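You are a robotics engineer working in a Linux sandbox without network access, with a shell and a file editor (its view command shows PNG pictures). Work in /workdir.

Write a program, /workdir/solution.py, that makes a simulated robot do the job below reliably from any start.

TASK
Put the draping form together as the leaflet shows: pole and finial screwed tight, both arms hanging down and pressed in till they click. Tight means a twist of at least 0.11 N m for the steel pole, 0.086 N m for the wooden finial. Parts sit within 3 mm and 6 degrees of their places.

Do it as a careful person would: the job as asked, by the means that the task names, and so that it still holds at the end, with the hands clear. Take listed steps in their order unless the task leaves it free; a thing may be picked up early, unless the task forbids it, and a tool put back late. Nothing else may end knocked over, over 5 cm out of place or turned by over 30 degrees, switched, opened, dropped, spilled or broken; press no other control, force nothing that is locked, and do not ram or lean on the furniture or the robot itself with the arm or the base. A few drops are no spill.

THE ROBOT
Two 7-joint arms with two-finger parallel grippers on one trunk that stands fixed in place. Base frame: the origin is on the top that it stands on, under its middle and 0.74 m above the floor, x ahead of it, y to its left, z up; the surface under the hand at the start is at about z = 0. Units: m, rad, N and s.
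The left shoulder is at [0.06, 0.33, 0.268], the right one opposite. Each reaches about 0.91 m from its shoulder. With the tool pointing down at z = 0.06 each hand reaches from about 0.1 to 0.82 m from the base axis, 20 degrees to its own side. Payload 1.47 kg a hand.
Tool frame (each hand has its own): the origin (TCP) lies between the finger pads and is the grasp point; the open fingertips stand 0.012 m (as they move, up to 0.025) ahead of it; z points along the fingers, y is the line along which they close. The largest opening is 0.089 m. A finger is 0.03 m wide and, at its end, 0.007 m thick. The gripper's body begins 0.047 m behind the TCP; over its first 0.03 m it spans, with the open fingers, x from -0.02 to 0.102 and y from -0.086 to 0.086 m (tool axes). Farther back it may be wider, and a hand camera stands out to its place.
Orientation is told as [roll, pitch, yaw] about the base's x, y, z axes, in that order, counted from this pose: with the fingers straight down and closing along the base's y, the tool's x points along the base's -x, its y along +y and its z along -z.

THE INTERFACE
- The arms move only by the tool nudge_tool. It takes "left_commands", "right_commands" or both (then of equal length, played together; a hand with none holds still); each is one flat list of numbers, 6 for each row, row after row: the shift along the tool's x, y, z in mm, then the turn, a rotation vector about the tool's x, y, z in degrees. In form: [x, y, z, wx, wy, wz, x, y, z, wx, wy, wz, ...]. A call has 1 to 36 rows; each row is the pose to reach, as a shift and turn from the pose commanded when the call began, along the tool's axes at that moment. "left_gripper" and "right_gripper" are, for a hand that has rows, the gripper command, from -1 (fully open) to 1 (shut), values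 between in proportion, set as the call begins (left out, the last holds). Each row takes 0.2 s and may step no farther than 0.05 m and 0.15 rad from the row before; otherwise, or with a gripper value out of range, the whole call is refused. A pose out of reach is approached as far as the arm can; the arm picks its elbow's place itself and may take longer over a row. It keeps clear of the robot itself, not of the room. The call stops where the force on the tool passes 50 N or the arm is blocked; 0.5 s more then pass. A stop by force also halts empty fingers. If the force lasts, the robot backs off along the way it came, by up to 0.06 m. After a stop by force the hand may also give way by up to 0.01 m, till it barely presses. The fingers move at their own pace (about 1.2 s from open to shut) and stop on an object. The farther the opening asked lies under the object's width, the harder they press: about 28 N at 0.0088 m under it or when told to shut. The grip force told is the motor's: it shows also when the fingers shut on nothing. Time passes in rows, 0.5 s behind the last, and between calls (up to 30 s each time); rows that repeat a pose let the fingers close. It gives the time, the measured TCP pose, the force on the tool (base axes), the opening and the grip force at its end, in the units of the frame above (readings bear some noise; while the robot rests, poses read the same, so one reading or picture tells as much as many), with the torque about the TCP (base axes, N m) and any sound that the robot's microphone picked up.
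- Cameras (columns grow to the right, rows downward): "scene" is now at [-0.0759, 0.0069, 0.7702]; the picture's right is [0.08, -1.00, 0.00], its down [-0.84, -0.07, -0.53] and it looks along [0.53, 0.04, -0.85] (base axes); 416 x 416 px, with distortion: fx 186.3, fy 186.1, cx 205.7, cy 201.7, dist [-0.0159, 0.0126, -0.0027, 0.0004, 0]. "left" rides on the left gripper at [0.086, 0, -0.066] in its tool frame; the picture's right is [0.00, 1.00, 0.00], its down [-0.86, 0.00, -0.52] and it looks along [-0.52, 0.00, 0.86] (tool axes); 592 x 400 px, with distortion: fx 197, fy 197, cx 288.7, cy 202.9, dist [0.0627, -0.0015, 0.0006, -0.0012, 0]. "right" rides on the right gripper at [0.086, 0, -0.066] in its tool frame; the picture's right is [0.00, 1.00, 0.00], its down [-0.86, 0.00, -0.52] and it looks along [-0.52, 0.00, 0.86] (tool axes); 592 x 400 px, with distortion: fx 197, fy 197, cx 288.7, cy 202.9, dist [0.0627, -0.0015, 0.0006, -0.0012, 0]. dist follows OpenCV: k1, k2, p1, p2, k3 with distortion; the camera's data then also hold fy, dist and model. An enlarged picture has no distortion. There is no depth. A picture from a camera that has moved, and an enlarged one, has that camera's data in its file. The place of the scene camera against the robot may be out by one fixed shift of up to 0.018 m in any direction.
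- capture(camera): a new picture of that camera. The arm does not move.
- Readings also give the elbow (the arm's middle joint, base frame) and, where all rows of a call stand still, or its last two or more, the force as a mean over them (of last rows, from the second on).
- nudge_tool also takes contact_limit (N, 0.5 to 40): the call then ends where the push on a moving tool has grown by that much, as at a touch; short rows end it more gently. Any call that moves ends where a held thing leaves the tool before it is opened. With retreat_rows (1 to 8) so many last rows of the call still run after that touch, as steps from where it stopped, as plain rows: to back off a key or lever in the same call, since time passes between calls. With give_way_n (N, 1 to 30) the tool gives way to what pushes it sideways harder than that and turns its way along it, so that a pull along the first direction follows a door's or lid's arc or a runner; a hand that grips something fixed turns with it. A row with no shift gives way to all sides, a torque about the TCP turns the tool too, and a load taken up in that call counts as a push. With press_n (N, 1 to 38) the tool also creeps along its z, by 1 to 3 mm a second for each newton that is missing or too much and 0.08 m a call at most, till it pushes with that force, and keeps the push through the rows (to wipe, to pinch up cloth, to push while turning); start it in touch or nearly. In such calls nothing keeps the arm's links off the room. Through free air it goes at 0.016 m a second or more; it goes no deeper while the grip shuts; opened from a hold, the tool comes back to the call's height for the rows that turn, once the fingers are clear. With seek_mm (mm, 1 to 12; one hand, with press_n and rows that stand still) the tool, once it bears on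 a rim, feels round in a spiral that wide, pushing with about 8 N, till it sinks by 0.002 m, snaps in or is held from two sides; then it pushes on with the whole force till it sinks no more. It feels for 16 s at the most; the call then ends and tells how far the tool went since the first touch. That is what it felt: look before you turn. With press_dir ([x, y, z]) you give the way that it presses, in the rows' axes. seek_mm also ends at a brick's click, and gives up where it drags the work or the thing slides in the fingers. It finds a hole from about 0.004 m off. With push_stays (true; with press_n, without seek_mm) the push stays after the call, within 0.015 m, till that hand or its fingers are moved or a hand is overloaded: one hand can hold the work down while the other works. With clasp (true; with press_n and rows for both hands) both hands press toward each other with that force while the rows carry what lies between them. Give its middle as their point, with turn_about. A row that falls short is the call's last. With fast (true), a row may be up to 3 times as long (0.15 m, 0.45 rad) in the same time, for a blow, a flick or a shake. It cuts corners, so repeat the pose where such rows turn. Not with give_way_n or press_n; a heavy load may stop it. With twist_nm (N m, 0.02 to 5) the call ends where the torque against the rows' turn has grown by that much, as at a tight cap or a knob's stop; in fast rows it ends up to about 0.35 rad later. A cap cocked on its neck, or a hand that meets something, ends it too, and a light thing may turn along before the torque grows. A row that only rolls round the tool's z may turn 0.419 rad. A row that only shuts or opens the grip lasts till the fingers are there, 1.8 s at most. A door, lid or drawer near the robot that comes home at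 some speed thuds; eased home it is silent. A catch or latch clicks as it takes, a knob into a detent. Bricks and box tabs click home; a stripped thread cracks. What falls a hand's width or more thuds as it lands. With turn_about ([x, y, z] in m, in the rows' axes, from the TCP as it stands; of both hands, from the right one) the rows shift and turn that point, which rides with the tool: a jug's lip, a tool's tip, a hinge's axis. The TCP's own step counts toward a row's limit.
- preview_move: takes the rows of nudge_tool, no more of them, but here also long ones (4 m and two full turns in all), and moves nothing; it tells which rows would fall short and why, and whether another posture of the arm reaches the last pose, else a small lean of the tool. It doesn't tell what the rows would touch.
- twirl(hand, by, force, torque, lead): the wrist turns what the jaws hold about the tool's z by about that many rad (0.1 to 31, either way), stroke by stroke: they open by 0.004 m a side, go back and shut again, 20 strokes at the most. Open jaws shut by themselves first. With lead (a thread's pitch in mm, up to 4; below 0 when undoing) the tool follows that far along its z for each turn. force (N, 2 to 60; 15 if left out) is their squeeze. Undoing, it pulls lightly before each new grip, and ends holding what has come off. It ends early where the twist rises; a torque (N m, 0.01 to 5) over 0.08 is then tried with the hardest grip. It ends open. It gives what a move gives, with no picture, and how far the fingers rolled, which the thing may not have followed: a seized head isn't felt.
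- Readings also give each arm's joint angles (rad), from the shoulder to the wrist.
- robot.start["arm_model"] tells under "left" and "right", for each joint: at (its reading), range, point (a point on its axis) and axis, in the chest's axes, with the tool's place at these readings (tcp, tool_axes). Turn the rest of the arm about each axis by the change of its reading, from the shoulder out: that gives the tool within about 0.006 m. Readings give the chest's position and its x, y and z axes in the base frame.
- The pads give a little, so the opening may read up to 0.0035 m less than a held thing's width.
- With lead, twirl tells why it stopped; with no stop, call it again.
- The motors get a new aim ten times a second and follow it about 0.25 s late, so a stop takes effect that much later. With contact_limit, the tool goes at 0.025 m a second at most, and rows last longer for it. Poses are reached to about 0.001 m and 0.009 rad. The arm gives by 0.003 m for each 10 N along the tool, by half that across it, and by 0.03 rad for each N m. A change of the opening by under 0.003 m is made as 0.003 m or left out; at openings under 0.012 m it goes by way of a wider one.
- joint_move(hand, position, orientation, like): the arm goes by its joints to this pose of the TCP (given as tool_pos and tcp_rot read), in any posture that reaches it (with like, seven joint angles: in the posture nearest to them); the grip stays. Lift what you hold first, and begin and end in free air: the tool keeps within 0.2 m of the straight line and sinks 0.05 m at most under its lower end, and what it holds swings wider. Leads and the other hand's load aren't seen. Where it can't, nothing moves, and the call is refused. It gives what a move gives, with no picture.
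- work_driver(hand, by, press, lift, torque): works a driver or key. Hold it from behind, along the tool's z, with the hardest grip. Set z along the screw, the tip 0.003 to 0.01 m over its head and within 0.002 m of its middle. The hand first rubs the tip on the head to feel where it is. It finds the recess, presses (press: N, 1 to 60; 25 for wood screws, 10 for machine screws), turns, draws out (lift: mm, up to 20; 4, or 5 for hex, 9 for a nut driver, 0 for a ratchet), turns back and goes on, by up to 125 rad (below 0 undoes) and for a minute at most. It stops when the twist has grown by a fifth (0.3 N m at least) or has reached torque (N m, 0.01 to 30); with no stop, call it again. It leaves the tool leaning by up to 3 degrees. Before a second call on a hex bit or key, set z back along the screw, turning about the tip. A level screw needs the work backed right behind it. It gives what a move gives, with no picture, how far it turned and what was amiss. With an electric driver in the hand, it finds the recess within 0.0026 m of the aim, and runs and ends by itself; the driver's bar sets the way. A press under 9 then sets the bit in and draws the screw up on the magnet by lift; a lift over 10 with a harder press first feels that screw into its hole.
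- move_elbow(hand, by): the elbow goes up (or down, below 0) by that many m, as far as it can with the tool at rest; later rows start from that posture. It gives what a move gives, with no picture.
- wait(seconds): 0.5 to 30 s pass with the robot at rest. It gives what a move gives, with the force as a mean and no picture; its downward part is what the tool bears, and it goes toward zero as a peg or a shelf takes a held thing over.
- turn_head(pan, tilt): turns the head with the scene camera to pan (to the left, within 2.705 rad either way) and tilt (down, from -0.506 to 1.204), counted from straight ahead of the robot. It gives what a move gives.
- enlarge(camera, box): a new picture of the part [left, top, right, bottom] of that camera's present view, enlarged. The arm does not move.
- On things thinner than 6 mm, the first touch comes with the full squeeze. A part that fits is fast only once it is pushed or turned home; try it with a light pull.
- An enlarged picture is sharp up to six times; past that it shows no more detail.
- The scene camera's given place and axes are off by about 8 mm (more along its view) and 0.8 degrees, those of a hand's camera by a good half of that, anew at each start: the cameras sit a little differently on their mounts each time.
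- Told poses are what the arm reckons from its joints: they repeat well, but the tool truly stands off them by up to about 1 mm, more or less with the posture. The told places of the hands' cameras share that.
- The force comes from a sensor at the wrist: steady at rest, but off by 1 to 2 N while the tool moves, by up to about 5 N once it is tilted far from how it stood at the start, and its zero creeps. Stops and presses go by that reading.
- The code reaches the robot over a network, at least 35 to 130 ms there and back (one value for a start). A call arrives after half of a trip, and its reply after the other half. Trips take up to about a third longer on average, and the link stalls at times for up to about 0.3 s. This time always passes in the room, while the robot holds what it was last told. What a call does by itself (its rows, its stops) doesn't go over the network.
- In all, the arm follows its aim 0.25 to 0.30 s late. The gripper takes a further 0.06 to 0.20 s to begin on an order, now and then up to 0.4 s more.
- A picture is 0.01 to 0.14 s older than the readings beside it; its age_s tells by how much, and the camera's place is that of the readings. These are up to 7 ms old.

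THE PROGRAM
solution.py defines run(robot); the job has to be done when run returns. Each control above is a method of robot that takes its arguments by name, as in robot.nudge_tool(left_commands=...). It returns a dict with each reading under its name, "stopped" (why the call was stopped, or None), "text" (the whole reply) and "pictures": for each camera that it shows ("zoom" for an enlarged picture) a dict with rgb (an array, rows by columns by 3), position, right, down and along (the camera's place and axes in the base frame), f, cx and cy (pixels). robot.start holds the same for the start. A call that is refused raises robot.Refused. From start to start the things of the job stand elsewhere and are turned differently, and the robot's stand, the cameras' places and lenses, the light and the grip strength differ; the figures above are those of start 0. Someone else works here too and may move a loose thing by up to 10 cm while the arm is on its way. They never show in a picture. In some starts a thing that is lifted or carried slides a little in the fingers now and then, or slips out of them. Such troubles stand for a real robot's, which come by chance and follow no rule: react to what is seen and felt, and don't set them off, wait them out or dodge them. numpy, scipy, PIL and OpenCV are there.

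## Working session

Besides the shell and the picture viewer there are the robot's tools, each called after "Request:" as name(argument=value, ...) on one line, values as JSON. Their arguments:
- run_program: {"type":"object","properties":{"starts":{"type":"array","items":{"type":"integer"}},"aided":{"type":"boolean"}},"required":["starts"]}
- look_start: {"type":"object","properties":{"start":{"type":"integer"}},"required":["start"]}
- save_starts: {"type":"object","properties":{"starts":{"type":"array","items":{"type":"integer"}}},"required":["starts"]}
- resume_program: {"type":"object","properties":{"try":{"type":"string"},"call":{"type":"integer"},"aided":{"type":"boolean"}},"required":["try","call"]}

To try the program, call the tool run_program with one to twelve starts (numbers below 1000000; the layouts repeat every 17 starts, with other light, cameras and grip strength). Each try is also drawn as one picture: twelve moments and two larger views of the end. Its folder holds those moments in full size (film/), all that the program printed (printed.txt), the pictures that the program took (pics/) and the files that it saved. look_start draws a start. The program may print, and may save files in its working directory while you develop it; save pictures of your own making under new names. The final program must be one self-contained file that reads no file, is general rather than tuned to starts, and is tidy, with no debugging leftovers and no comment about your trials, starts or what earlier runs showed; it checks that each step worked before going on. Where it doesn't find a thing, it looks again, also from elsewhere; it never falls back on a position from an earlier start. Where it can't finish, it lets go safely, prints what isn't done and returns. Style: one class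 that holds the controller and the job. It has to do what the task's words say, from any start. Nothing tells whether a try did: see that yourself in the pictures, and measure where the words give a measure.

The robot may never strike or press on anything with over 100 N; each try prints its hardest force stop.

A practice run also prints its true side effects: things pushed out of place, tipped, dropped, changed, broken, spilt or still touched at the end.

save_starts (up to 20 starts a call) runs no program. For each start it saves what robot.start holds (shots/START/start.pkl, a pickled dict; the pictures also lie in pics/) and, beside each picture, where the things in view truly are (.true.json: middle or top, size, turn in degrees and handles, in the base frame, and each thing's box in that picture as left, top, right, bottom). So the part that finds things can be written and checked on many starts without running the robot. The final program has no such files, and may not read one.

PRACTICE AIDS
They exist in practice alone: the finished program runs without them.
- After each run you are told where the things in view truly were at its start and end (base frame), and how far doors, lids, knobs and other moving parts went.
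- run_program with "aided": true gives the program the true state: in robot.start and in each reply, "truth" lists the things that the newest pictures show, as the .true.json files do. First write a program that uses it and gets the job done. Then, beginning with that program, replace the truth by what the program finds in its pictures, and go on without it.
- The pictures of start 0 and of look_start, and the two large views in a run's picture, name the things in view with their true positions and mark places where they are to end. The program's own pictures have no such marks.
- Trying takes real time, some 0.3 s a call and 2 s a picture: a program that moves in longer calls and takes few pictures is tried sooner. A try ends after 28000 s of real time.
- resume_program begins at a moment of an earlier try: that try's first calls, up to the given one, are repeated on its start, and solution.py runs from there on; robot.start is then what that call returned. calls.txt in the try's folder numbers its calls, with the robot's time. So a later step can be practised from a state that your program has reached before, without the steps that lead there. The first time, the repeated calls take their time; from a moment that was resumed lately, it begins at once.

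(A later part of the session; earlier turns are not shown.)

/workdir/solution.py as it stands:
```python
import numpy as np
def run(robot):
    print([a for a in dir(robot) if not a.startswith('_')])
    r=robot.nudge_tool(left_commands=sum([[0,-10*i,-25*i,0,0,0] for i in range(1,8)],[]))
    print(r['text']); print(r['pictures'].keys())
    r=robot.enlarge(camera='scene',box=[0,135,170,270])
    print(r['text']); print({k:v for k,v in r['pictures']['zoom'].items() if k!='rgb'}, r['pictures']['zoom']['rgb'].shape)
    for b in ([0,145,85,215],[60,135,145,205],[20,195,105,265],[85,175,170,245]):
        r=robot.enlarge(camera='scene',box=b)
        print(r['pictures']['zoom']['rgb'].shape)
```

Request:
run_program(starts=[15], aided=true)

```text
start 15: the program ran to its end; ended at 3 s after 6 calls; force stops 0; side effects: none; picture: runs/003_start15/film.png
truly, at the start (base frame, m): cast iron foot middle [0.364, -0.08, 0.022], turned 131.0 degrees; ring pincushion middle [0.296, 0.087, 0.012], turned -165.0 degrees; skirt cage middle [0.222, 0.196, 0.039], turned -37.0 degrees; linen torso middle [0.598, -0.102, 0.131], turned -141.0 degrees; neck plate middle [0.426, 0.083, 0.005], turned -93.0 degrees; steel pole middle [0.129, 0.027, 0.119], turned -45.0 degrees; wooden finial middle [0.497, 0.017, 0.015], turned -47.0 degrees; padded arm middle [0.455, -0.405, 0.016], turned 77.0 degrees; padded arm middle [0.396, -0.223, 0.016], turned 129.0 degrees; draping form leaflet middle [0.434, 0.37, 0.133], turned -60.0 degrees; peg block middle [0.15, 0.005, 0.015], turned -45.0 degrees
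truly, at the end (base frame, m): cast iron foot middle [0.364, -0.08, 0.022], turned 131.0 degrees; ring pincushion middle [0.296, 0.087, 0.012], turned -165.0 degrees; skirt cage middle [0.222, 0.196, 0.039], turned -37.0 degrees; linen torso middle [0.598, -0.102, 0.131], turned -141.0 degrees; neck plate middle [0.426, 0.083, 0.005], turned -93.0 degrees; steel pole middle [0.129, 0.027, 0.119], turned -45.0 degrees; wooden finial middle [0.497, 0.017, 0.015], turned -47.0 degrees; padded arm middle [0.455, -0.405, 0.016], turned 77.0 degrees; padded arm middle [0.396, -0.223, 0.016], turned 129.0 degrees; peg block middle [0.15, 0.005, 0.015], turned -45.0 degrees
['Refused', 'start']
time_s: 2.0
left_tool_pos: [0.3604, 0.0825, 0.5082]
left_tcp_rot: [0.0, 0.0, 0.0]
left_force: [0.0, 0.1, -0.2]
left_torque: [-0.03, -0.01, -0.01]
left_grip_width: 0.0888
left_finger_force: 0.1
left_joint angles: [1.127, -0.127, -0.379, 1.339, -0.051, 1.922, -2.407]
left_elbow: [0.0819, 0.3281, 0.565]
right_tool_pos: [0.348, -0.1794, 0.3446]
right_tcp_rot: [0.0, 0.0, 0.0]
right_force: [0.0, 0.0, -0.1]
right_torque: [0.01, -0.01, 0.0]
right_grip_width: 0.0888
right_finger_force: 0.1
right_joint angles: [1.065, -0.583, -0.419, 2.182, -0.227, 1.504, -2.417]
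right_elbow: [0.0199, -0.4462, 0.5389]
left joints allow a turn about the tool's z of: [0.698, -5.411]
chest position: [0.0001, -0.0001, 0.2681]
chest axes: [[1.0, 0.0, 0.0], [0.0, 1.0, 0.0], [0.0, 0.0, 1.0]]
head pan, tilt: [-0.14, 0.965]
dict_keys([])
2.43 times; it has an f, cx and cy of its own
{'position': array([-0.0729, -0.0122,  0.7738]), 'right': array([-0.1386, -0.9903,  0.    ]), 'down': array([-0.8142,  0.114 , -0.5693]), 'along': array([ 0.5638, -0.0789, -0.8221]), 'f': 502.7, 'cx': 502.8, 'cy': 204.7, 'age_s': 0.038} (416, 416, 3)
(416, 416, 3)
(416, 416, 3)
(416, 416, 3)
(416, 416, 3)
```

```bash
cd /workdir; ls -R runs/003_start15; cat runs/003_start15/calls.txt; cat > dev/mont.py <<'E'
import sys,cv2,numpy as np
out,cols,scale=sys.argv[1],int(sys.argv[2]),float(sys.argv[3])
ims=[cv2.imread(f) for f in sys.argv[4:]]
ims=[cv2.resize(i,None,fx=scale,fy=scale,interpolation=cv2.INTER_CUBIC if scale>1 else cv2.INTER_AREA) for i in ims]
h=max(i.shape[0] for i in ims);w=max(i.shape[1] for i in ims)
rows=(len(ims)+cols-1)//cols
M=np.zeros((rows*h,cols*w,3),np.uint8)
for k,(i,f) in enumerate(zip(ims,sys.argv[4:])):
    cv2.putText(i,f.split('/')[-1][:-4],(3,14),0,0.45,(0,255,255),1)
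    M[k//cols*h:k//cols*h+i.shape[0],k%cols*w:k%cols*w+i.shape[1]]=i
cv2.imwrite(out,M)
E
python3 dev/mont.py dev/a.png 2 1.6 $(ls runs/003_start15/pics/*zoom*.png | tail -4)
```

```text
runs/003_start15:
calls.txt
film
film.png
pics
printed.txt
solution.py

runs/003_start15/film:
00_0s.png
01_0s.png
02_0s.png
03_0s.png
04_0s.png
05_0s.png
06_3s.png
07_3s.png
08_3s.png
09_3s.png
10_3s.png
11_3s.png

runs/003_start15/pics:
000_left.json
000_left.png
000_right.json
000_right.png
000_scene.json
000_scene.png
002_zoom.json
002_zoom.png
003_zoom.json
003_zoom.png
004_zoom.json
004_zoom.png
005_zoom.json
005_zoom.png
006_zoom.json
006_zoom.png
1 2.0 s nudge_tool
2 2.2 s enlarge
3 2.4 s enlarge
4 2.5 s enlarge
5 2.6 s enlarge
6 2.7 s enlarge
```

View /workdir/dev/a.png

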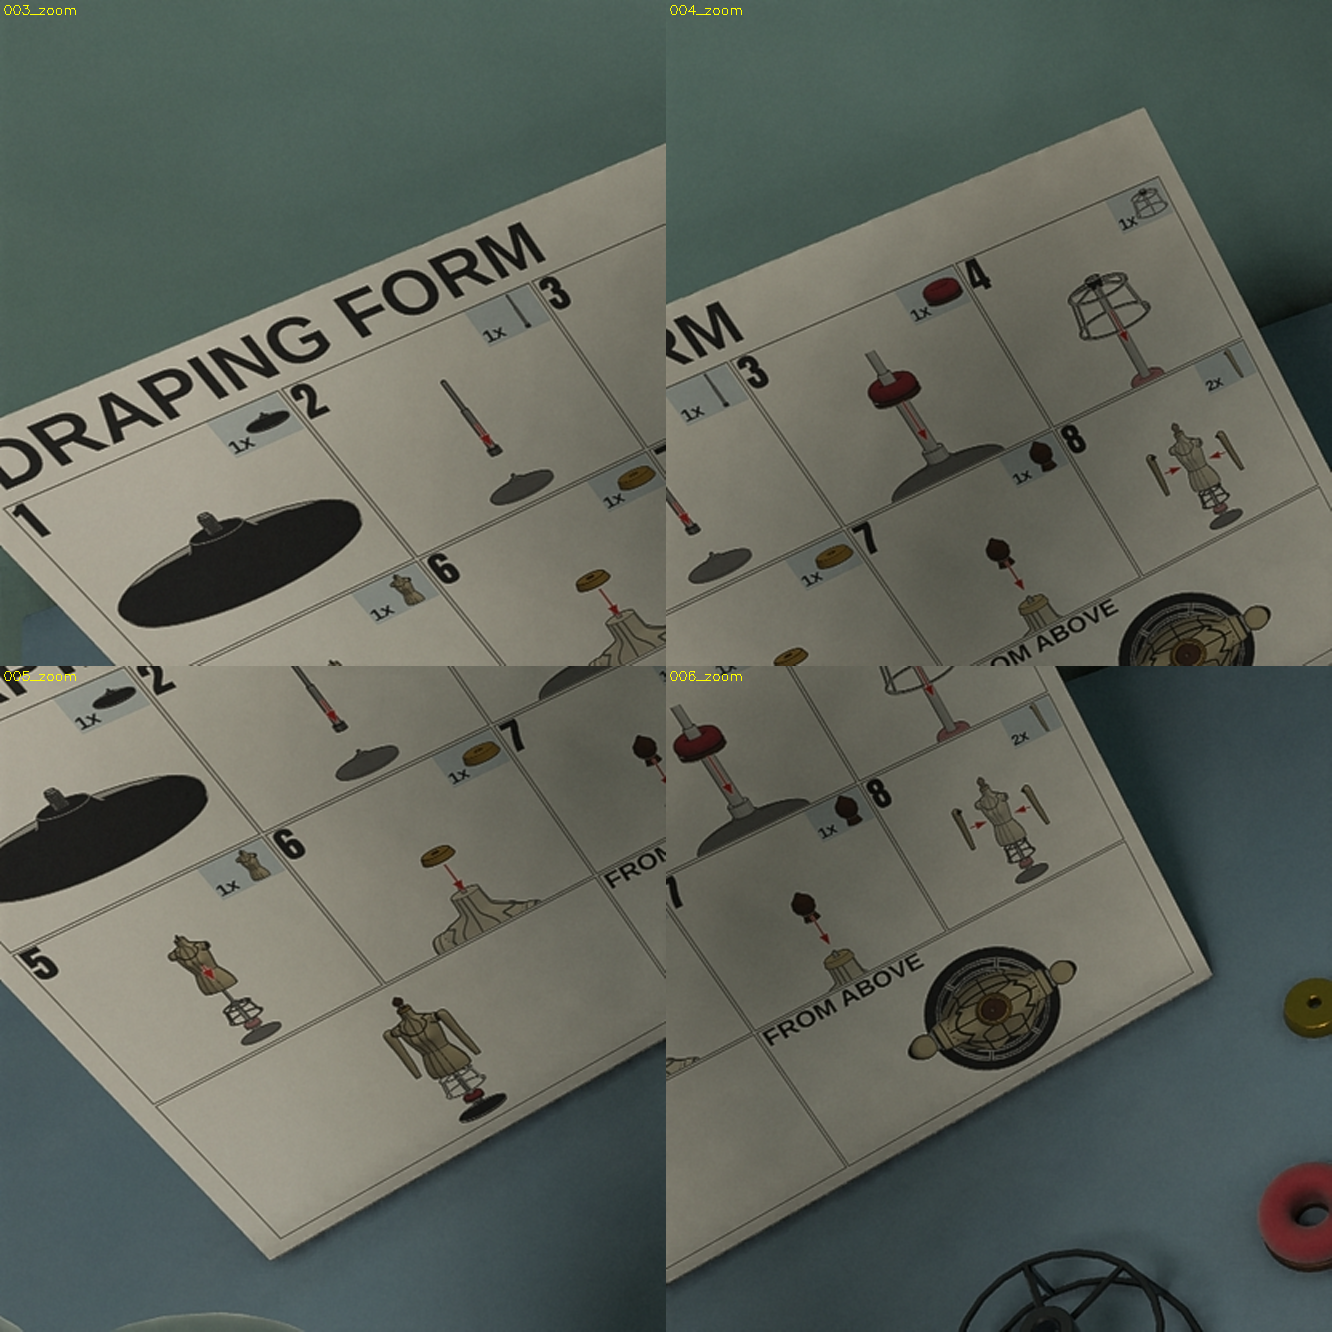

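```bash
cd /workdir; cat > dev/lib.py <<'E'
import numpy as np, cv2, pickle
from scipy.spatial.transform import Rotation as Rot
R0=np.diag([-1.,1.,-1.])
def rot_of(rpy): return Rot.from_euler('xyz',rpy).as_matrix()@R0
def rpy_of(R): return Rot.from_matrix(R@R0).as_euler('xyz')
def rv(v): return Rot.from_rotvec(np.asarray(v,float)).as_matrix()
def Rz(a): return rv([0,0,a])
def Ry(a): return rv([0,a,0])
def unit(v): v=np.asarray(v,float); return v/np.linalg.norm(v)
CAM_P=np.array([0.086,0,-0.066]); CAM_A=np.array([-0.5183,0,0.8552])
D=np.radians
class Kin:
    def __init__(s,m,chest):
        s.at=np.array(m['at']); s.rng=np.array(m['range']); s.pt=np.array(m['point'])+chest
        s.ax=np.array([unit(a) for a in m['axis']]); s.tcp=np.array(m['tcp'])+chest
        s.R=np.array(m['tool_axes']).T
    def fk(s,q):
        R=np.eye(3);t=np.zeros(3);P=[];A=[]
        for i in range(7):
            P.append(R@s.pt[i]+t);A.append(R@s.ax[i])
            r=rv(s.ax[i]*(q[i]-s.at[i])); t=t+R@(s.pt[i]-r@s.pt[i]); R=R@r
        return R@s.tcp+t,R@s.R,np.array(P),np.array(A)
    def ik(s,p,R,q0,n=80):
        q=np.array(q0,float)
        for _ in range(n):
            pp,RR,P,A=s.fk(q)
            e=np.r_[p-pp,0.3*Rot.from_matrix(R@RR.T).as_rotvec()]
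            if np.linalg.norm(e)<3e-4: return q
            J=np.vstack([np.cross(A,pp-P).T,0.3*A.T])
            dq=J.T@np.linalg.solve(J@J.T+1e-3*np.eye(6),e)
            q=np.clip(q+dq*min(1,0.4/np.abs(dq).max()),s.rng[:,0]+.05,s.rng[:,1]-.05)
        return None
class Dev:
    def __init__(s,robot):
        s.r=robot; s.st=dict(robot.start); s.truth=robot.start.get('truth')
        if 'arm_model' in s.st: s.kin={h:Kin(s.st['arm_model'][h],np.array(s.st['chest position'])) for h in('left','right')}
    def call(s,name,**k):
        r=getattr(s.r,name)(**k); s.st.update({a:b for a,b in r.items() if a!='pictures'}); s.last=r
        if r.get('stopped'): print('  stopped:',name,r['stopped'])
        return r
    def pose(s,h): return np.array(s.st[h+'_tool_pos']),rot_of(s.st[h+'_tcp_rot'])
    def q(s,h): return np.array(s.st[h+'_joint angles'])
    def rows(s,h,p,R,step=0.04,astep=0.13,hold=0):
        p0,Ra=s.pose(h); p=np.asarray(p,float)
        R=Ra if R is None else R
        d=Ra.T@(p-p0); w=Rot.from_matrix(Ra.T@R).as_rotvec()
        n=int(max(1,np.ceil(np.linalg.norm(d)/step),np.ceil(np.linalg.norm(w)/astep)))
        return [np.r_[d*1000*k/n,np.degrees(w)*k/n] for k in list(range(1,n+1))+[n]*hold]
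    def move(s,h,p,R=None,step=0.04,astep=0.13,hold=0,grip=None,**k):
        while True:
            rows=s.rows(h,p,R,step,astep,hold)
            a={h+'_commands':[float(x) for r in rows[:36] for x in r]}
            if grip is not None: a[h+'_gripper']=float(grip)
            r=s.call('nudge_tool',**a,**k)
            if len(rows)<=36 or r['stopped']: return r
    def grip(s,h,w):
        g=float(np.clip(1-2*w/0.089,-1,1))
        return s.call('nudge_tool',**{h+'_commands':[0.]*6,h+'_gripper':g})
    def jmove(s,h,p,R,like=None):
        k={} if like is None else {'like':[float(x) for x in like]}
        return s.call('joint_move',hand=h,position=[float(x) for x in p],orientation=[float(x) for x in rpy_of(R)],**k)
    def view_pose(s,target,dist,az,el,flip=False):
        a=np.array([np.cos(el)*np.cos(az),np.cos(el)*np.sin(az),-np.sin(el)])
        y=np.array([-np.sin(az),np.cos(az),0])*(-1 if flip else 1)
        Bc=np.c_[CAM_A,[0,1,0],np.cross(CAM_A,[0,1,0])]
        R=np.c_[a,y,np.cross(a,y)]@Bc.T
        return np.asarray(target)-dist*a-R@CAM_P,R
    def cam(s,h):
        p,R=s.pose(h); return p+R@CAM_P,R@np.array([0,1,0]),R@np.array([-.8552,0,-.5183]),R@CAM_A
    def zoom(s,h,pt,rad):
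        c,r,d,a=s.cam(h); v=np.asarray(pt)-c; z=v@a
        u,w=288.7+197*(v@r)/z,202.9+197*(v@d)/z; k=197*rad/z
        b=[max(0,u-k),max(0,w-k),min(592,u+k),min(400,w+k)]
        return s.call('enlarge',camera=h,box=[int(round(x)) for x in b])['pictures']['zoom']
    def thing(s,name,i=0):
        return [t for t in s.truth if t['name']==name][i]
    def show(s,h,tag=''):
        st=s.st; print(tag,h,st[h+'_tool_pos'],st[h+'_tcp_rot'],'F',st[h+'_force'],'T',st[h+'_torque'],'w',st[h+'_grip_width'],st[h+'_finger_force'],'t',st['time_s'])
E
cat > dev/e1.py <<'E'
def run(robot):
    d=Dev(robot); print(type(d.truth), str(d.truth)[:600])
    if isinstance(d.truth,dict): d.truth=d.truth['things']
    L=np.array([0.434,0.37,0.133]); az=D(30)
    p,R=d.pose('left'); d.move('left',p+[0,0,.1])
    side=np.array([np.sin(az),-np.cos(az),0])
    p,R=d.view_pose(L,0.33,az,D(45)); print(p)
    d.move('left',p,R); d.show('left')
    pic=d.call('capture',camera='left')['pictures']['left']
    for v in (0,1,2):
        for u in range(4):
            d.call('enlarge',camera='left',box=[140+u*75,125+v*55,140+u*75+90,125+v*55+70])
E
cat dev/lib.py dev/e1.py > solution.py
```

```text
(no output)
```

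Request:
run_program(starts=[15], aided=true)

```text
start 15: the program ran to its end; ended at 4 s after 15 calls; force stops 0; side effects: none; picture: runs/004_start15/film.png
truly, at the start (base frame, m): cast iron foot middle [0.364, -0.08, 0.022], turned 131.0 degrees; ring pincushion middle [0.296, 0.087, 0.012], turned -165.0 degrees; skirt cage middle [0.222, 0.196, 0.039], turned -37.0 degrees; linen torso middle [0.598, -0.102, 0.131], turned -141.0 degrees; neck plate middle [0.426, 0.083, 0.005], turned -93.0 degrees; steel pole middle [0.129, 0.027, 0.119], turned -45.0 degrees; wooden finial middle [0.497, 0.017, 0.015], turned -47.0 degrees; padded arm middle [0.455, -0.405, 0.016], turned 77.0 degrees; padded arm middle [0.396, -0.223, 0.016], turned 129.0 degrees; draping form leaflet middle [0.434, 0.37, 0.133], turned -60.0 degrees; peg block middle [0.15, 0.005, 0.015], turned -45.0 degrees
truly, at the end (base frame, m): cast iron foot middle [0.364, -0.08, 0.022], turned 131.0 degrees; ring pincushion middle [0.296, 0.087, 0.012], turned -165.0 degrees; skirt cage middle [0.222, 0.196, 0.039], turned -37.0 degrees; linen torso middle [0.598, -0.102, 0.131], turned -141.0 degrees; neck plate middle [0.426, 0.083, 0.005], turned -93.0 degrees; steel pole middle [0.129, 0.027, 0.119], turned -45.0 degrees; wooden finial middle [0.497, 0.017, 0.015], turned -47.0 degrees; padded arm middle [0.455, -0.405, 0.016], turned 77.0 degrees; padded arm middle [0.396, -0.223, 0.016], turned 129.0 degrees; draping form leaflet middle [0.434, 0.37, 0.133], turned -60.0 degrees; peg block middle [0.15, 0.005, 0.015], turned -45.0 degrees
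<class 'list'> [{'name': 'cast iron foot', 'centre': [0.364, -0.08, 0.022], 'size': [0.139, 0.139, 0.043], 'yaw': 131.0, 'tilt': 0, 'foot_top_z': [0.0, 0.043]}, {'name': 'ring pincushion', 'centre': [0.296, 0.087, 0.012], 'size': [0.054, 0.051, 0.024], 'yaw': -165.0, 'tilt': 0, 'foot_top_z': [0.0, 0.024]}, {'name': 'skirt cage', 'centre': [0.222, 0.196, 0.039], 'size': [0.117, 0.117, 0.079], 'yaw': -37.0, 'tilt': 0, 'foot_top_z': [-0.001, 0.078]}, {'name': 'linen torso', 'centre': [0.598, -0.102, 0.131], 'size': [0.128, 0.081, 0.262], 'yaw': -141.0, 'tilt': 0, 'foot_top_z': [0.0, 0.262]}, {'name': 'neck plat
[0.31786749 0.30295086 0.32273259]
 left [0.318, 0.3029, 0.3227] [-0.002, -0.241, 0.527] F [-0.1, 0.1, 0.0] T [0.0, -0.04, 0.0] w 0.0888 0.1 t 2.9
```

```bash
cd /workdir; python3 dev/mont.py dev/a.png 4 0.75 runs/004_start15/pics/*zoom*.png runs/004_start15/pics/003_left.png; python3 -c "
import cv2;print(cv2.imread('runs/004_start15/pics/005_zoom.png').shape)"
```

```text
(399, 592, 3)
```

View /workdir/dev/a.png

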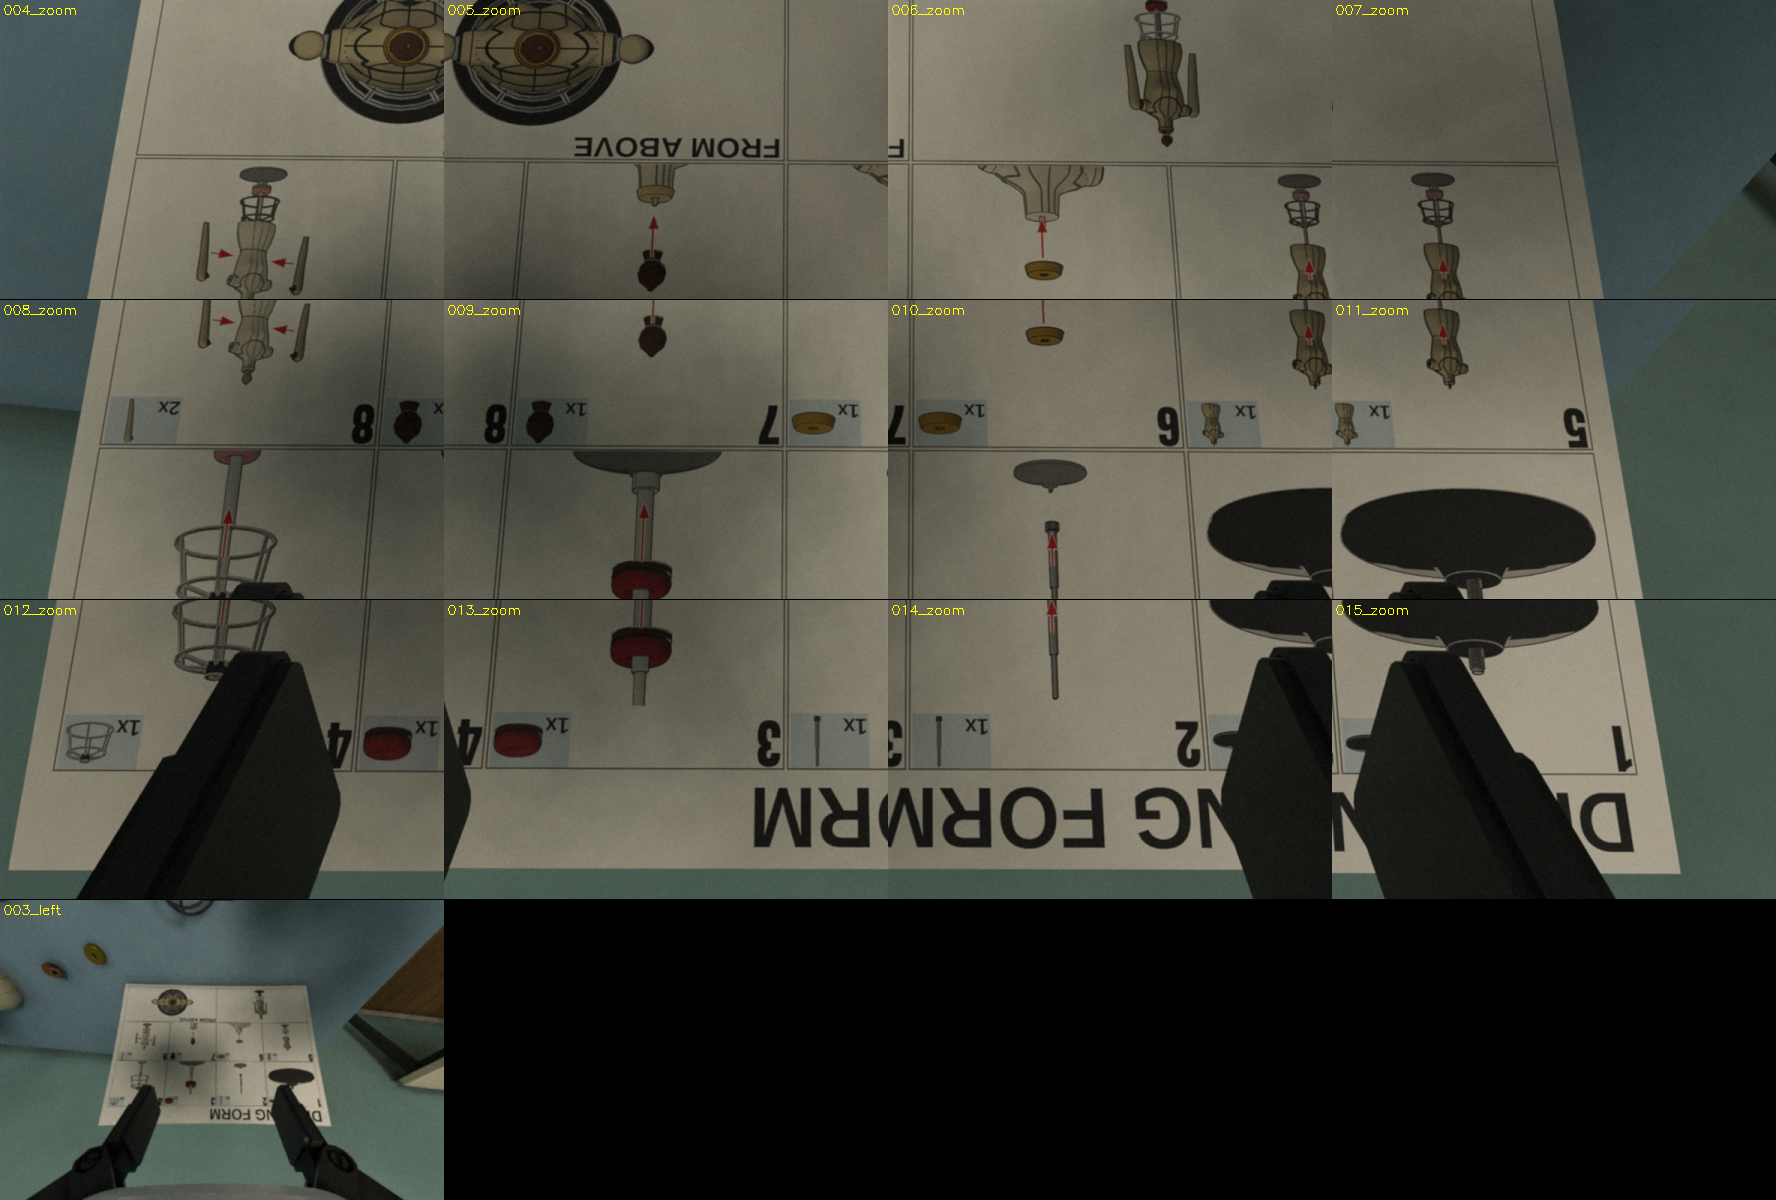

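```bash
cd /workdir; cat > dev/e2.py <<'E'
def run(robot):
    d=Dev(robot)
    def look(h,tgt,dist,az,el,rads,up=0.33):
        p,R=d.view_pose(tgt,dist,D(az),D(el))
        p0,_=d.pose(h)
        d.move(h,[p0[0],p0[1],max(p0[2],up)]); d.move(h,[p[0],p[1],max(p[2],up)],R); d.move(h,p,R,hold=2); d.show(h)
        for (t,rad) in rads: d.zoom(h,t,rad)
    T=np.array([0.598,-0.102,0.131]); F=np.array([0.364,-0.08,0.022]); Fi=np.array([0.497,0.017,0.015])
    A1=np.array([0.396,-0.223,0.016]); A2=np.array([0.455,-0.405,0.016]); N=np.array([0.426,0.083,0.005])
    C=np.array([0.222,0.196,0.039]); P=np.array([0.129,0.027,0.119]); Ri=np.array([0.296,0.087,0.012])
    d.move('left',[0.3,0.3,0.45])
    look('right',T,0.27,0,5,[(T,0.14),(T+[0,0,.09],0.05)])
    look('right',T+[0,0,.07],0.22,39,15,[(T,0.14),(T+[0,0,.08],0.06)])
    look('right',F,0.2,20,25,[(F,0.07),(F+[0,0,.012],0.02)],up=0.2)
    look('right',Fi,0.16,43,45,[(Fi,0.03),(N,0.03)],up=0.25)
    look('right',Fi,0.16,0,80,[(Fi,0.03),(N,0.03)],up=0.3)
    look('right',A2,0.2,0,80,[(A2,0.1),(A2+[0.08,-0.018,0],0.03)],up=0.35)
    look('right',A2+[0.08,-0.018,0],0.18,77,35,[(A2,0.1),(A2+[0.08,-0.018,0],0.03)],up=0.25)
    look('right',A2+[0.08,-0.018,0],0.18,-100,35,[(A2,0.1),(A2+[0.08,-0.018,0],0.03)],up=0.25)
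    d.move('right',[0.35,-0.4,0.4],R0)
    look('left',C,0.2,0,85,[(C,0.07),(C+[0,0,.035],0.025)])
    look('left',C,0.22,-140,30,[(C,0.07),(C+[0,0,.035],0.025)],up=0.35)
    look('left',Ri,0.2,-100,35,[(Ri,0.035)],up=0.35)
    look('left',P,0.27,-170,20,[(P,0.125),(P+[0.02,-0.02,-.095],0.06),(P+[0,0,.09],0.03)],up=0.35)
E
cat dev/lib.py dev/e2.py > solution.py
```

```text
(no output)
```

Request:
run_program(starts=[15])

```text
start 15: the program ran to its end; ended at 70 s after 62 calls; force stops 0; side effects: none; picture: runs/005_start15/film.png
truly, at the start (base frame, m): cast iron foot middle [0.364, -0.08, 0.022], turned 131.0 degrees; ring pincushion middle [0.296, 0.087, 0.012], turned -165.0 degrees; skirt cage middle [0.222, 0.196, 0.039], turned -37.0 degrees; linen torso middle [0.598, -0.102, 0.131], turned -141.0 degrees; neck plate middle [0.426, 0.083, 0.005], turned -93.0 degrees; steel pole middle [0.129, 0.027, 0.119], turned -45.0 degrees; wooden finial middle [0.497, 0.017, 0.015], turned -47.0 degrees; padded arm middle [0.455, -0.405, 0.016], turned 77.0 degrees; padded arm middle [0.396, -0.223, 0.016], turned 129.0 degrees; draping form leaflet middle [0.434, 0.37, 0.133], turned -60.0 degrees; peg block middle [0.15, 0.005, 0.015], turned -45.0 degrees
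truly, at the end (base frame, m): cast iron foot middle [0.364, -0.08, 0.022], turned 131.0 degrees; ring pincushion middle [0.296, 0.087, 0.012], turned -165.0 degrees; skirt cage middle [0.158, 0.174, 0.039], turned -38.0 degrees; linen torso middle [0.598, -0.102, 0.131], turned -141.0 degrees; neck plate middle [0.426, 0.083, 0.005], turned -93.0 degrees; steel pole middle [0.129, 0.027, 0.119], turned -45.0 degrees; wooden finial middle [0.497, 0.017, 0.015], turned -47.0 degrees; padded arm middle [0.455, -0.405, 0.016], turned 77.0 degrees; padded arm middle [0.396, -0.223, 0.016], turned 129.0 degrees; peg block middle [0.15, 0.005, 0.015], turned -45.0 degrees; draping form leaflet middle [0.445, 0.377, 0.133], turned -62.0 degrees
 right [0.4334, -0.1015, 0.185] [0.002, -0.937, 0.002] F [-0.2, 0.2, 0.2] T [0.0, 0.0, -0.04] w 0.0888 0.1 t 6.7
 right [0.5166, -0.1684, 0.2701] [0.002, -0.765, 0.679] F [0.0, 0.1, 0.0] T [-0.01, 0.0, -0.01] w 0.0888 0.0 t 11.7
 right [0.2957, -0.1047, 0.0997] [-0.003, -0.586, 0.351] F [0.0, 0.0, 0.0] T [0.01, 0.01, -0.01] w 0.0888 0.0 t 16.6
 right [0.4859, 0.008, 0.0846] [-0.002, -0.244, 0.749] F [0.0, -0.1, 0.1] T [0.01, 0.01, 0.01] w 0.0888 0.1 t 22.7
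 right [0.5259, 0.0174, 0.0802] [0.002, 0.366, 0.002] F [0.0, 0.0, 0.0] T [0.0, 0.0, 0.01] w 0.0888 0.0 t 29.0
 right [0.4768, -0.4052, 0.1198] [-0.005, 0.37, 0.002] F [0.2, 0.3, -0.1] T [-0.04, 0.03, 0.03] w 0.0888 0.0 t 35.9
 right [0.5002, -0.4343, 0.2496] [0.141, -0.021, 0.66] F [0.0, -0.1, 0.0] T [0.0, 0.01, 0.0] w 0.0888 0.1 t 40.6
 right [0.5419, -0.3818, 0.0933] [0.004, -0.415, -1.744] F [0.1, 0.0, 0.1] T [0.01, 0.0, 0.0] w 0.0888 0.0 t 48.0
 left [0.2523, 0.1963, 0.1411] [0.0, 0.457, 0.004] F [-0.1, 0.2, 0.3] T [-0.02, -0.04, 0.02] w 0.0888 0.0 t 56.3
  stopped: nudge_tool stopped in row 18 (left hand): the arm was blocked; the commanded pose is now the measured one
 left [0.2806, 0.2403, 0.3293] [-0.19, -0.398, -1.978] F [0.6, 0.2, 0.6] T [0.0, 0.04, 0.0] w 0.0888 0.1 t 63.3
 left [0.3054, 0.1441, 0.3038] [0.004, -0.408, -1.738] F [0.1, -0.2, 0.2] T [0.03, 0.0, 0.0] w 0.0888 0.0 t 66.7
 left [0.2954, 0.1219, 0.3501] [-0.038, -0.471, -2.009] F [0.0, -0.1, 0.2] T [0.02, -0.01, 0.0] w 0.0888 0.1 t 69.9
```

```bash
cd /workdir; cat > dev/mont.py <<'E'
import sys,cv2,numpy as np,os
out,cols,scale=sys.argv[1],int(sys.argv[2]),float(sys.argv[3])
ims=[cv2.imread(f) for f in sys.argv[4:]]
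g=float(os.environ.get('G',1))
if g!=1: ims=[(255*(i/255.)**g).astype(np.uint8) for i in ims]
if os.environ.get('R'): ims=[np.ascontiguousarray(i[::-1,::-1]) for i in ims]
ims=[cv2.resize(i,None,fx=scale,fy=scale,interpolation=cv2.INTER_CUBIC if scale>1 else cv2.INTER_AREA) for i in ims]
h=max(i.shape[0] for i in ims);w=max(i.shape[1] for i in ims)
rows=(len(ims)+cols-1)//cols
M=np.zeros((rows*h,cols*w,3),np.uint8)
for k,(i,f) in enumerate(zip(ims,sys.argv[4:])):
    cv2.putText(i,f.split('/')[-1][:-4],(3,14),0,0.45,(0,255,255),1)
    M[k//cols*h:k//cols*h+i.shape[0],k%cols*w:k%cols*w+i.shape[1]]=i
cv2.imwrite(out,M)
E
F=$(ls runs/005_start15/pics/*zoom*.png); G=0.7 python3 dev/mont.py dev/a.png 3 0.9 $(echo $F | cut -d' ' -f1-12);  G=0.7 python3 dev/mont.py dev/b.png 3 0.9 $(echo $F | cut -d' ' -f13-24)
```

```text
(no output)
```

View /workdir/dev/a.png

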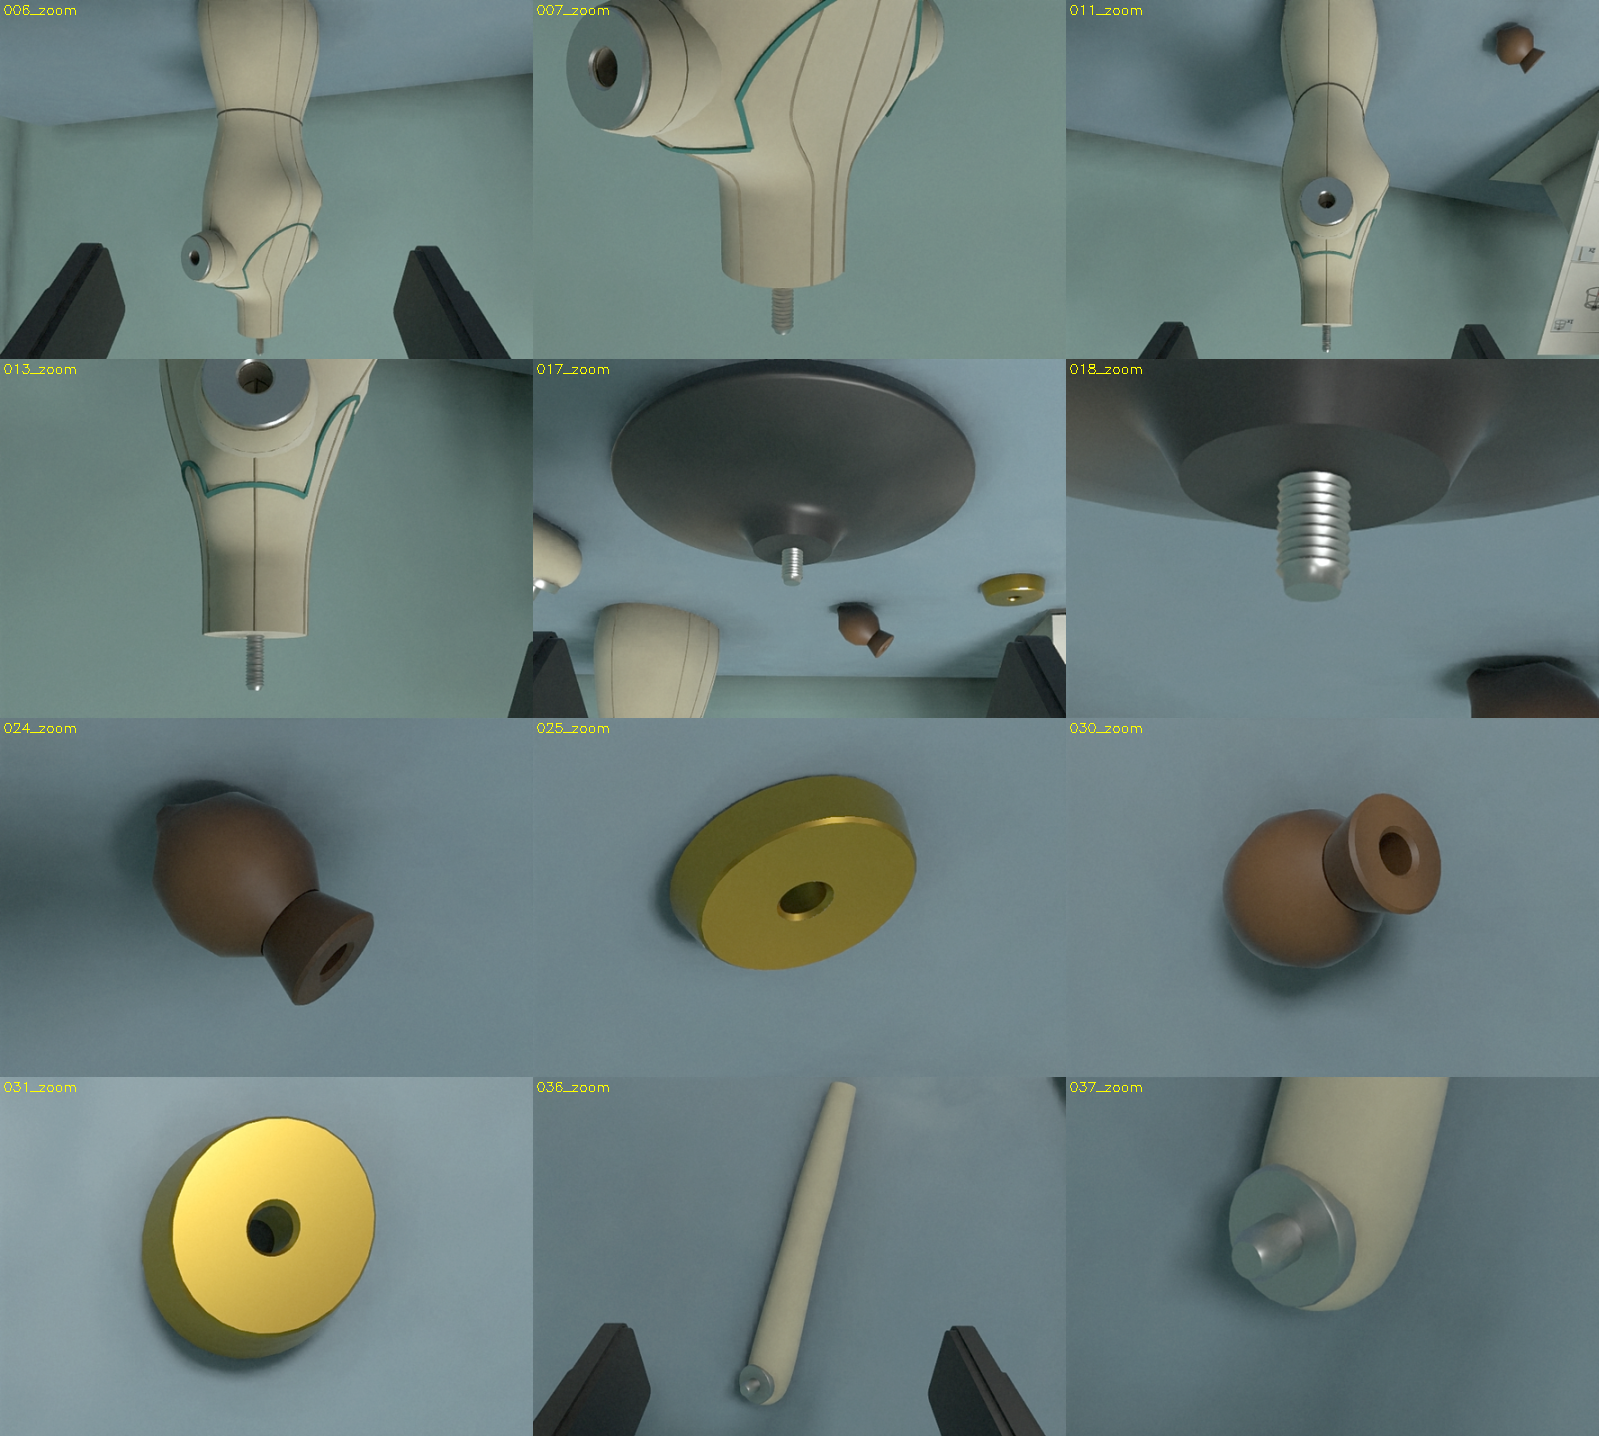

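View /workdir/dev/b.png

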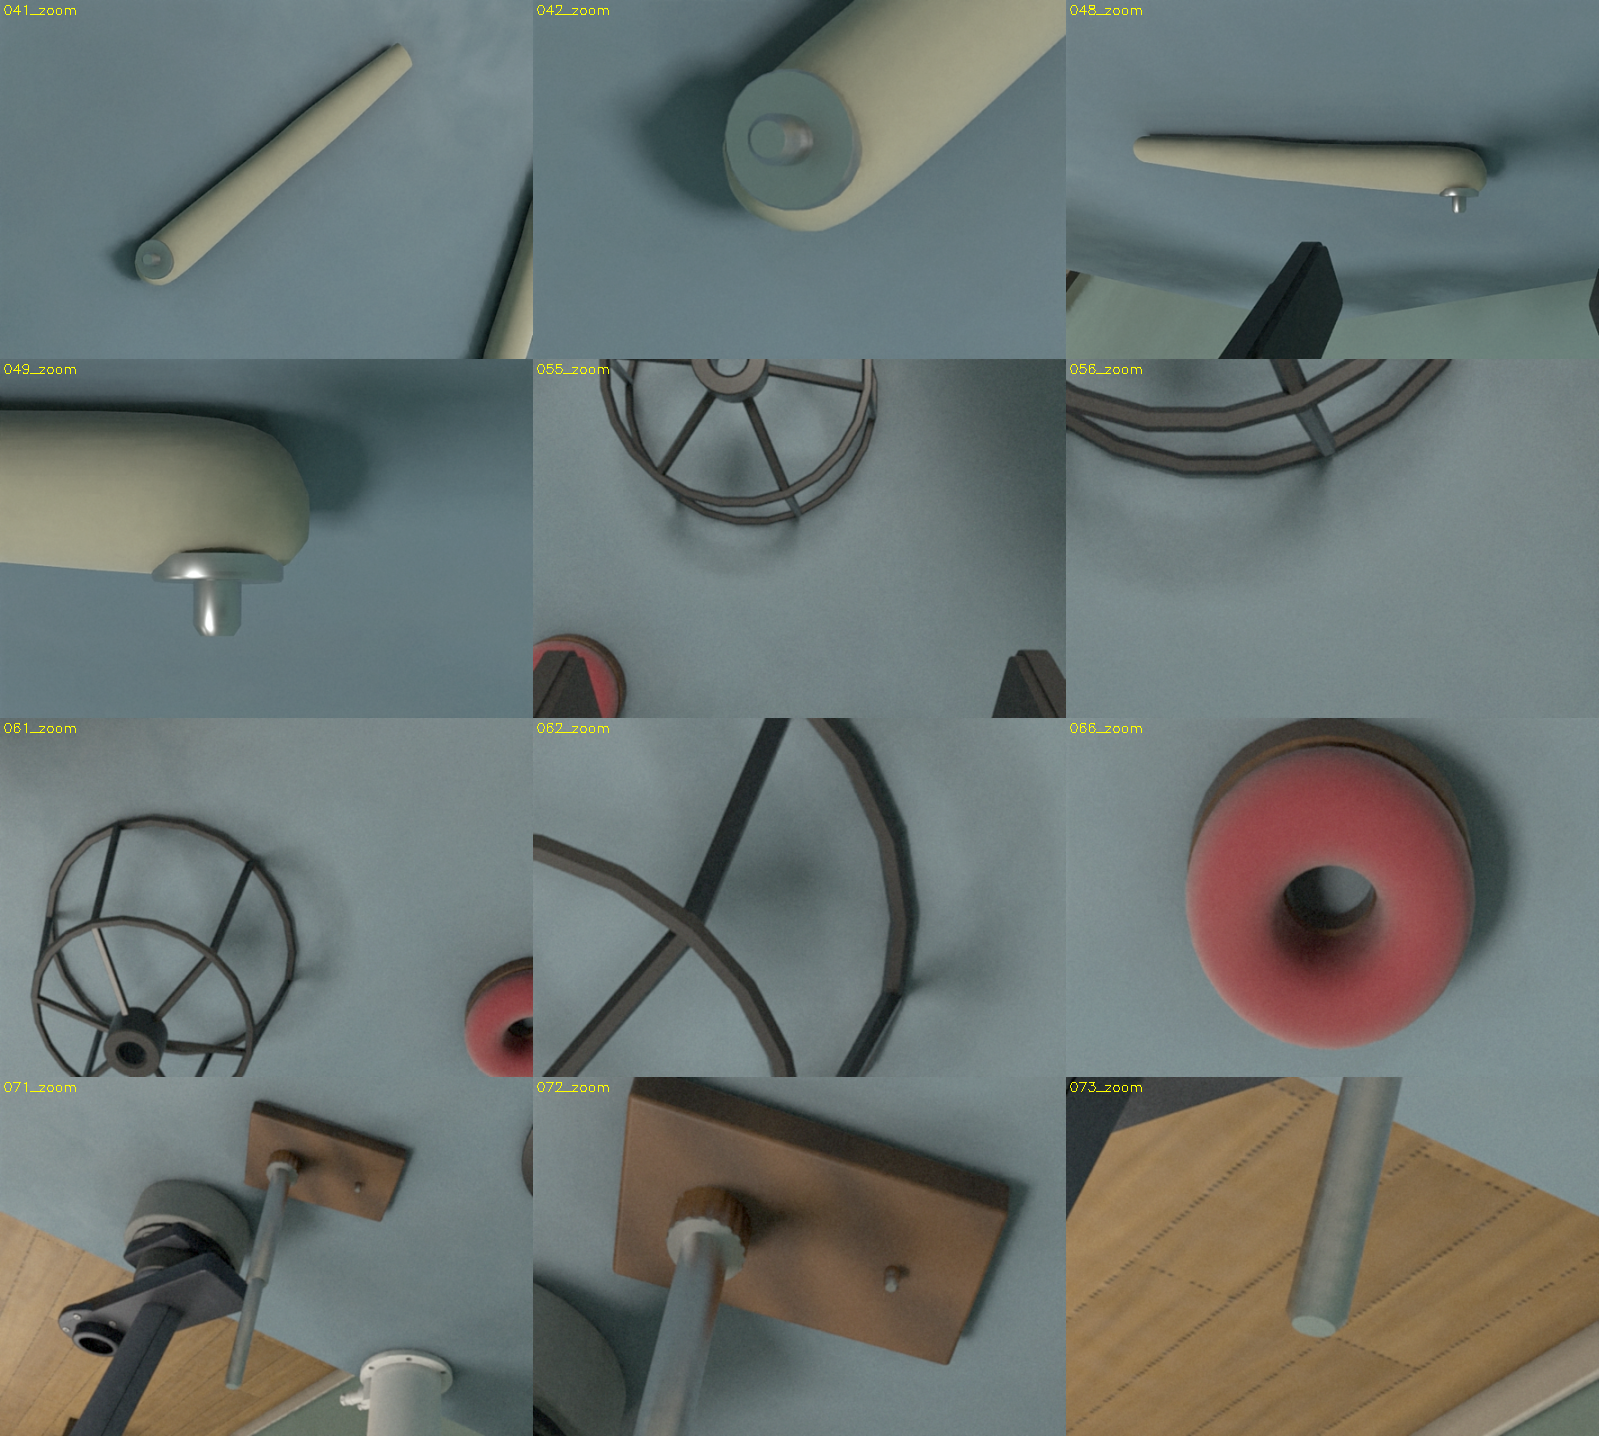

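```bash
cd /workdir; python3 - <<'E'
import sys,pickle,numpy as np
sys.path.insert(0,'dev')
from lib import *
np.set_printoptions(precision=4,suppress=True,linewidth=150)
for s in (0,4):
  d=pickle.load(open(f'shots/{s}/start.pkl','rb'))
  for h in('left','right'):
    k=Kin(d['arm_model'][h],np.array(d['chest position']))
    p,R,P,A=k.fk(np.zeros(7)); print(h,p,R.ravel()); print(np.c_[P,A].T)
    err=[]
    for t in range(17):
        e=pickle.load(open(f'shots/{t}/start.pkl','rb'))
        err.append(np.linalg.norm(k.fk(e[h+'_joint angles'])[0]-e[h+'_tool_pos']))
    print(np.array(err))
E
python3 -c "
import cv2;print(cv2.imread('/workdir/runs/005_start15/film.png').shape,cv2.imread('/workdir/runs/005_start15/film/'+sorted(__import__('os').listdir('/workdir/runs/005_start15/film'))[0]).shape)"
```

```text
left [-0.0409  0.3299  1.1504] [-1.     -0.0001  0.0001  0.0001 -1.     -0.0002  0.0001 -0.0002  1.    ]
[[ 0.0599  0.0599  0.0599  0.1124  0.035   0.035  -0.041 ]
 [ 0.33    0.33    0.33    0.33    0.33    0.33    0.33  ]
 [ 0.268   0.268   0.561   0.5611  0.9036  0.9036  1.0006]
 [ 0.      0.0001 -0.      0.     -0.0001  0.0001 -0.0001]
 [ 0.      1.      0.      1.      0.0001  1.      0.0002]
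 [-1.      0.     -1.      0.0001 -1.      0.0001 -1.    ]]
[0.0006 0.0005 0.0004 0.0006 0.0006 0.0004 0.0005 0.0004 0.0006 0.0008 0.0005 0.0002 0.0006 0.0006 0.0009 0.0006 0.0004]
right [-0.0409 -0.3301  1.1503] [-1.     -0.0001 -0.      0.0001 -1.      0.     -0.      0.      1.    ]
[[ 0.0599  0.0599  0.0599  0.1124  0.035   0.035  -0.041 ]
 [-0.33   -0.33   -0.33   -0.33   -0.33   -0.33   -0.33  ]
 [ 0.268   0.268   0.5611  0.5611  0.9036  0.9036  1.0005]
 [ 0.      0.      0.0001  0.      0.      0.0001 -0.    ]
 [ 0.      1.     -0.      1.     -0.0001  1.      0.    ]
 [ 1.      0.      1.      0.      1.      0.      1.    ]]
[0.0004 0.0004 0.0008 0.0002 0.0004 0.0003 0.0008 0.0005 0.0004 0.0007 0.0004 0.0001 0.0005 0.0005 0.0003 0.0001 0.0004]
left [-0.041   0.33    1.1502] [-1.      0.0001  0.0002 -0.0001 -1.      0.0002  0.0003  0.0002  1.    ]
[[ 0.0599  0.0599  0.0599  0.1124  0.0349  0.0349 -0.0411]
 [ 0.33    0.33    0.33    0.33    0.3301  0.3301  0.33  ]
 [ 0.268   0.268   0.561   0.561   0.9035  0.9035  1.0004]
 [ 0.      0.      0.      0.     -0.0001  0.     -0.0002]
 [ 0.      1.     -0.      1.     -0.0002  1.     -0.0002]
 [-1.      0.     -1.     -0.0001 -1.     -0.0002 -1.    ]]
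[0.0005 0.0005 0.0004 0.0005 0.0006 0.0004 0.0005 0.0004 0.0007 0.0008 0.0005 0.0002 0.0006 0.0005 0.0009 0.0006 0.0004]
right [-0.0412 -0.33    1.1503] [-1. -0. -0.  0. -1. -0. -0. -0.  1.]
[[ 0.0599  0.0599  0.0599  0.1124  0.0349  0.0349 -0.0411]
 [-0.33   -0.33   -0.33   -0.33   -0.33   -0.33   -0.33  ]
 [ 0.268   0.268   0.5611  0.561   0.9035  0.9035  1.0005]
 [ 0.      0.0001  0.      0.0001  0.     -0.     -0.    ]
 [ 0.      1.     -0.      1.      0.      1.     -0.    ]
 [ 1.      0.      1.     -0.      1.     -0.      1.    ]]
[0.0004 0.0004 0.0008 0.0003 0.0004 0.0003 0.0008 0.0005 0.0004 0.0007 0.0006 0.0002 0.0005 0.0006 0.0003 0.0002 0.0004]
(1000, 1280, 3) (400, 640, 3)
```

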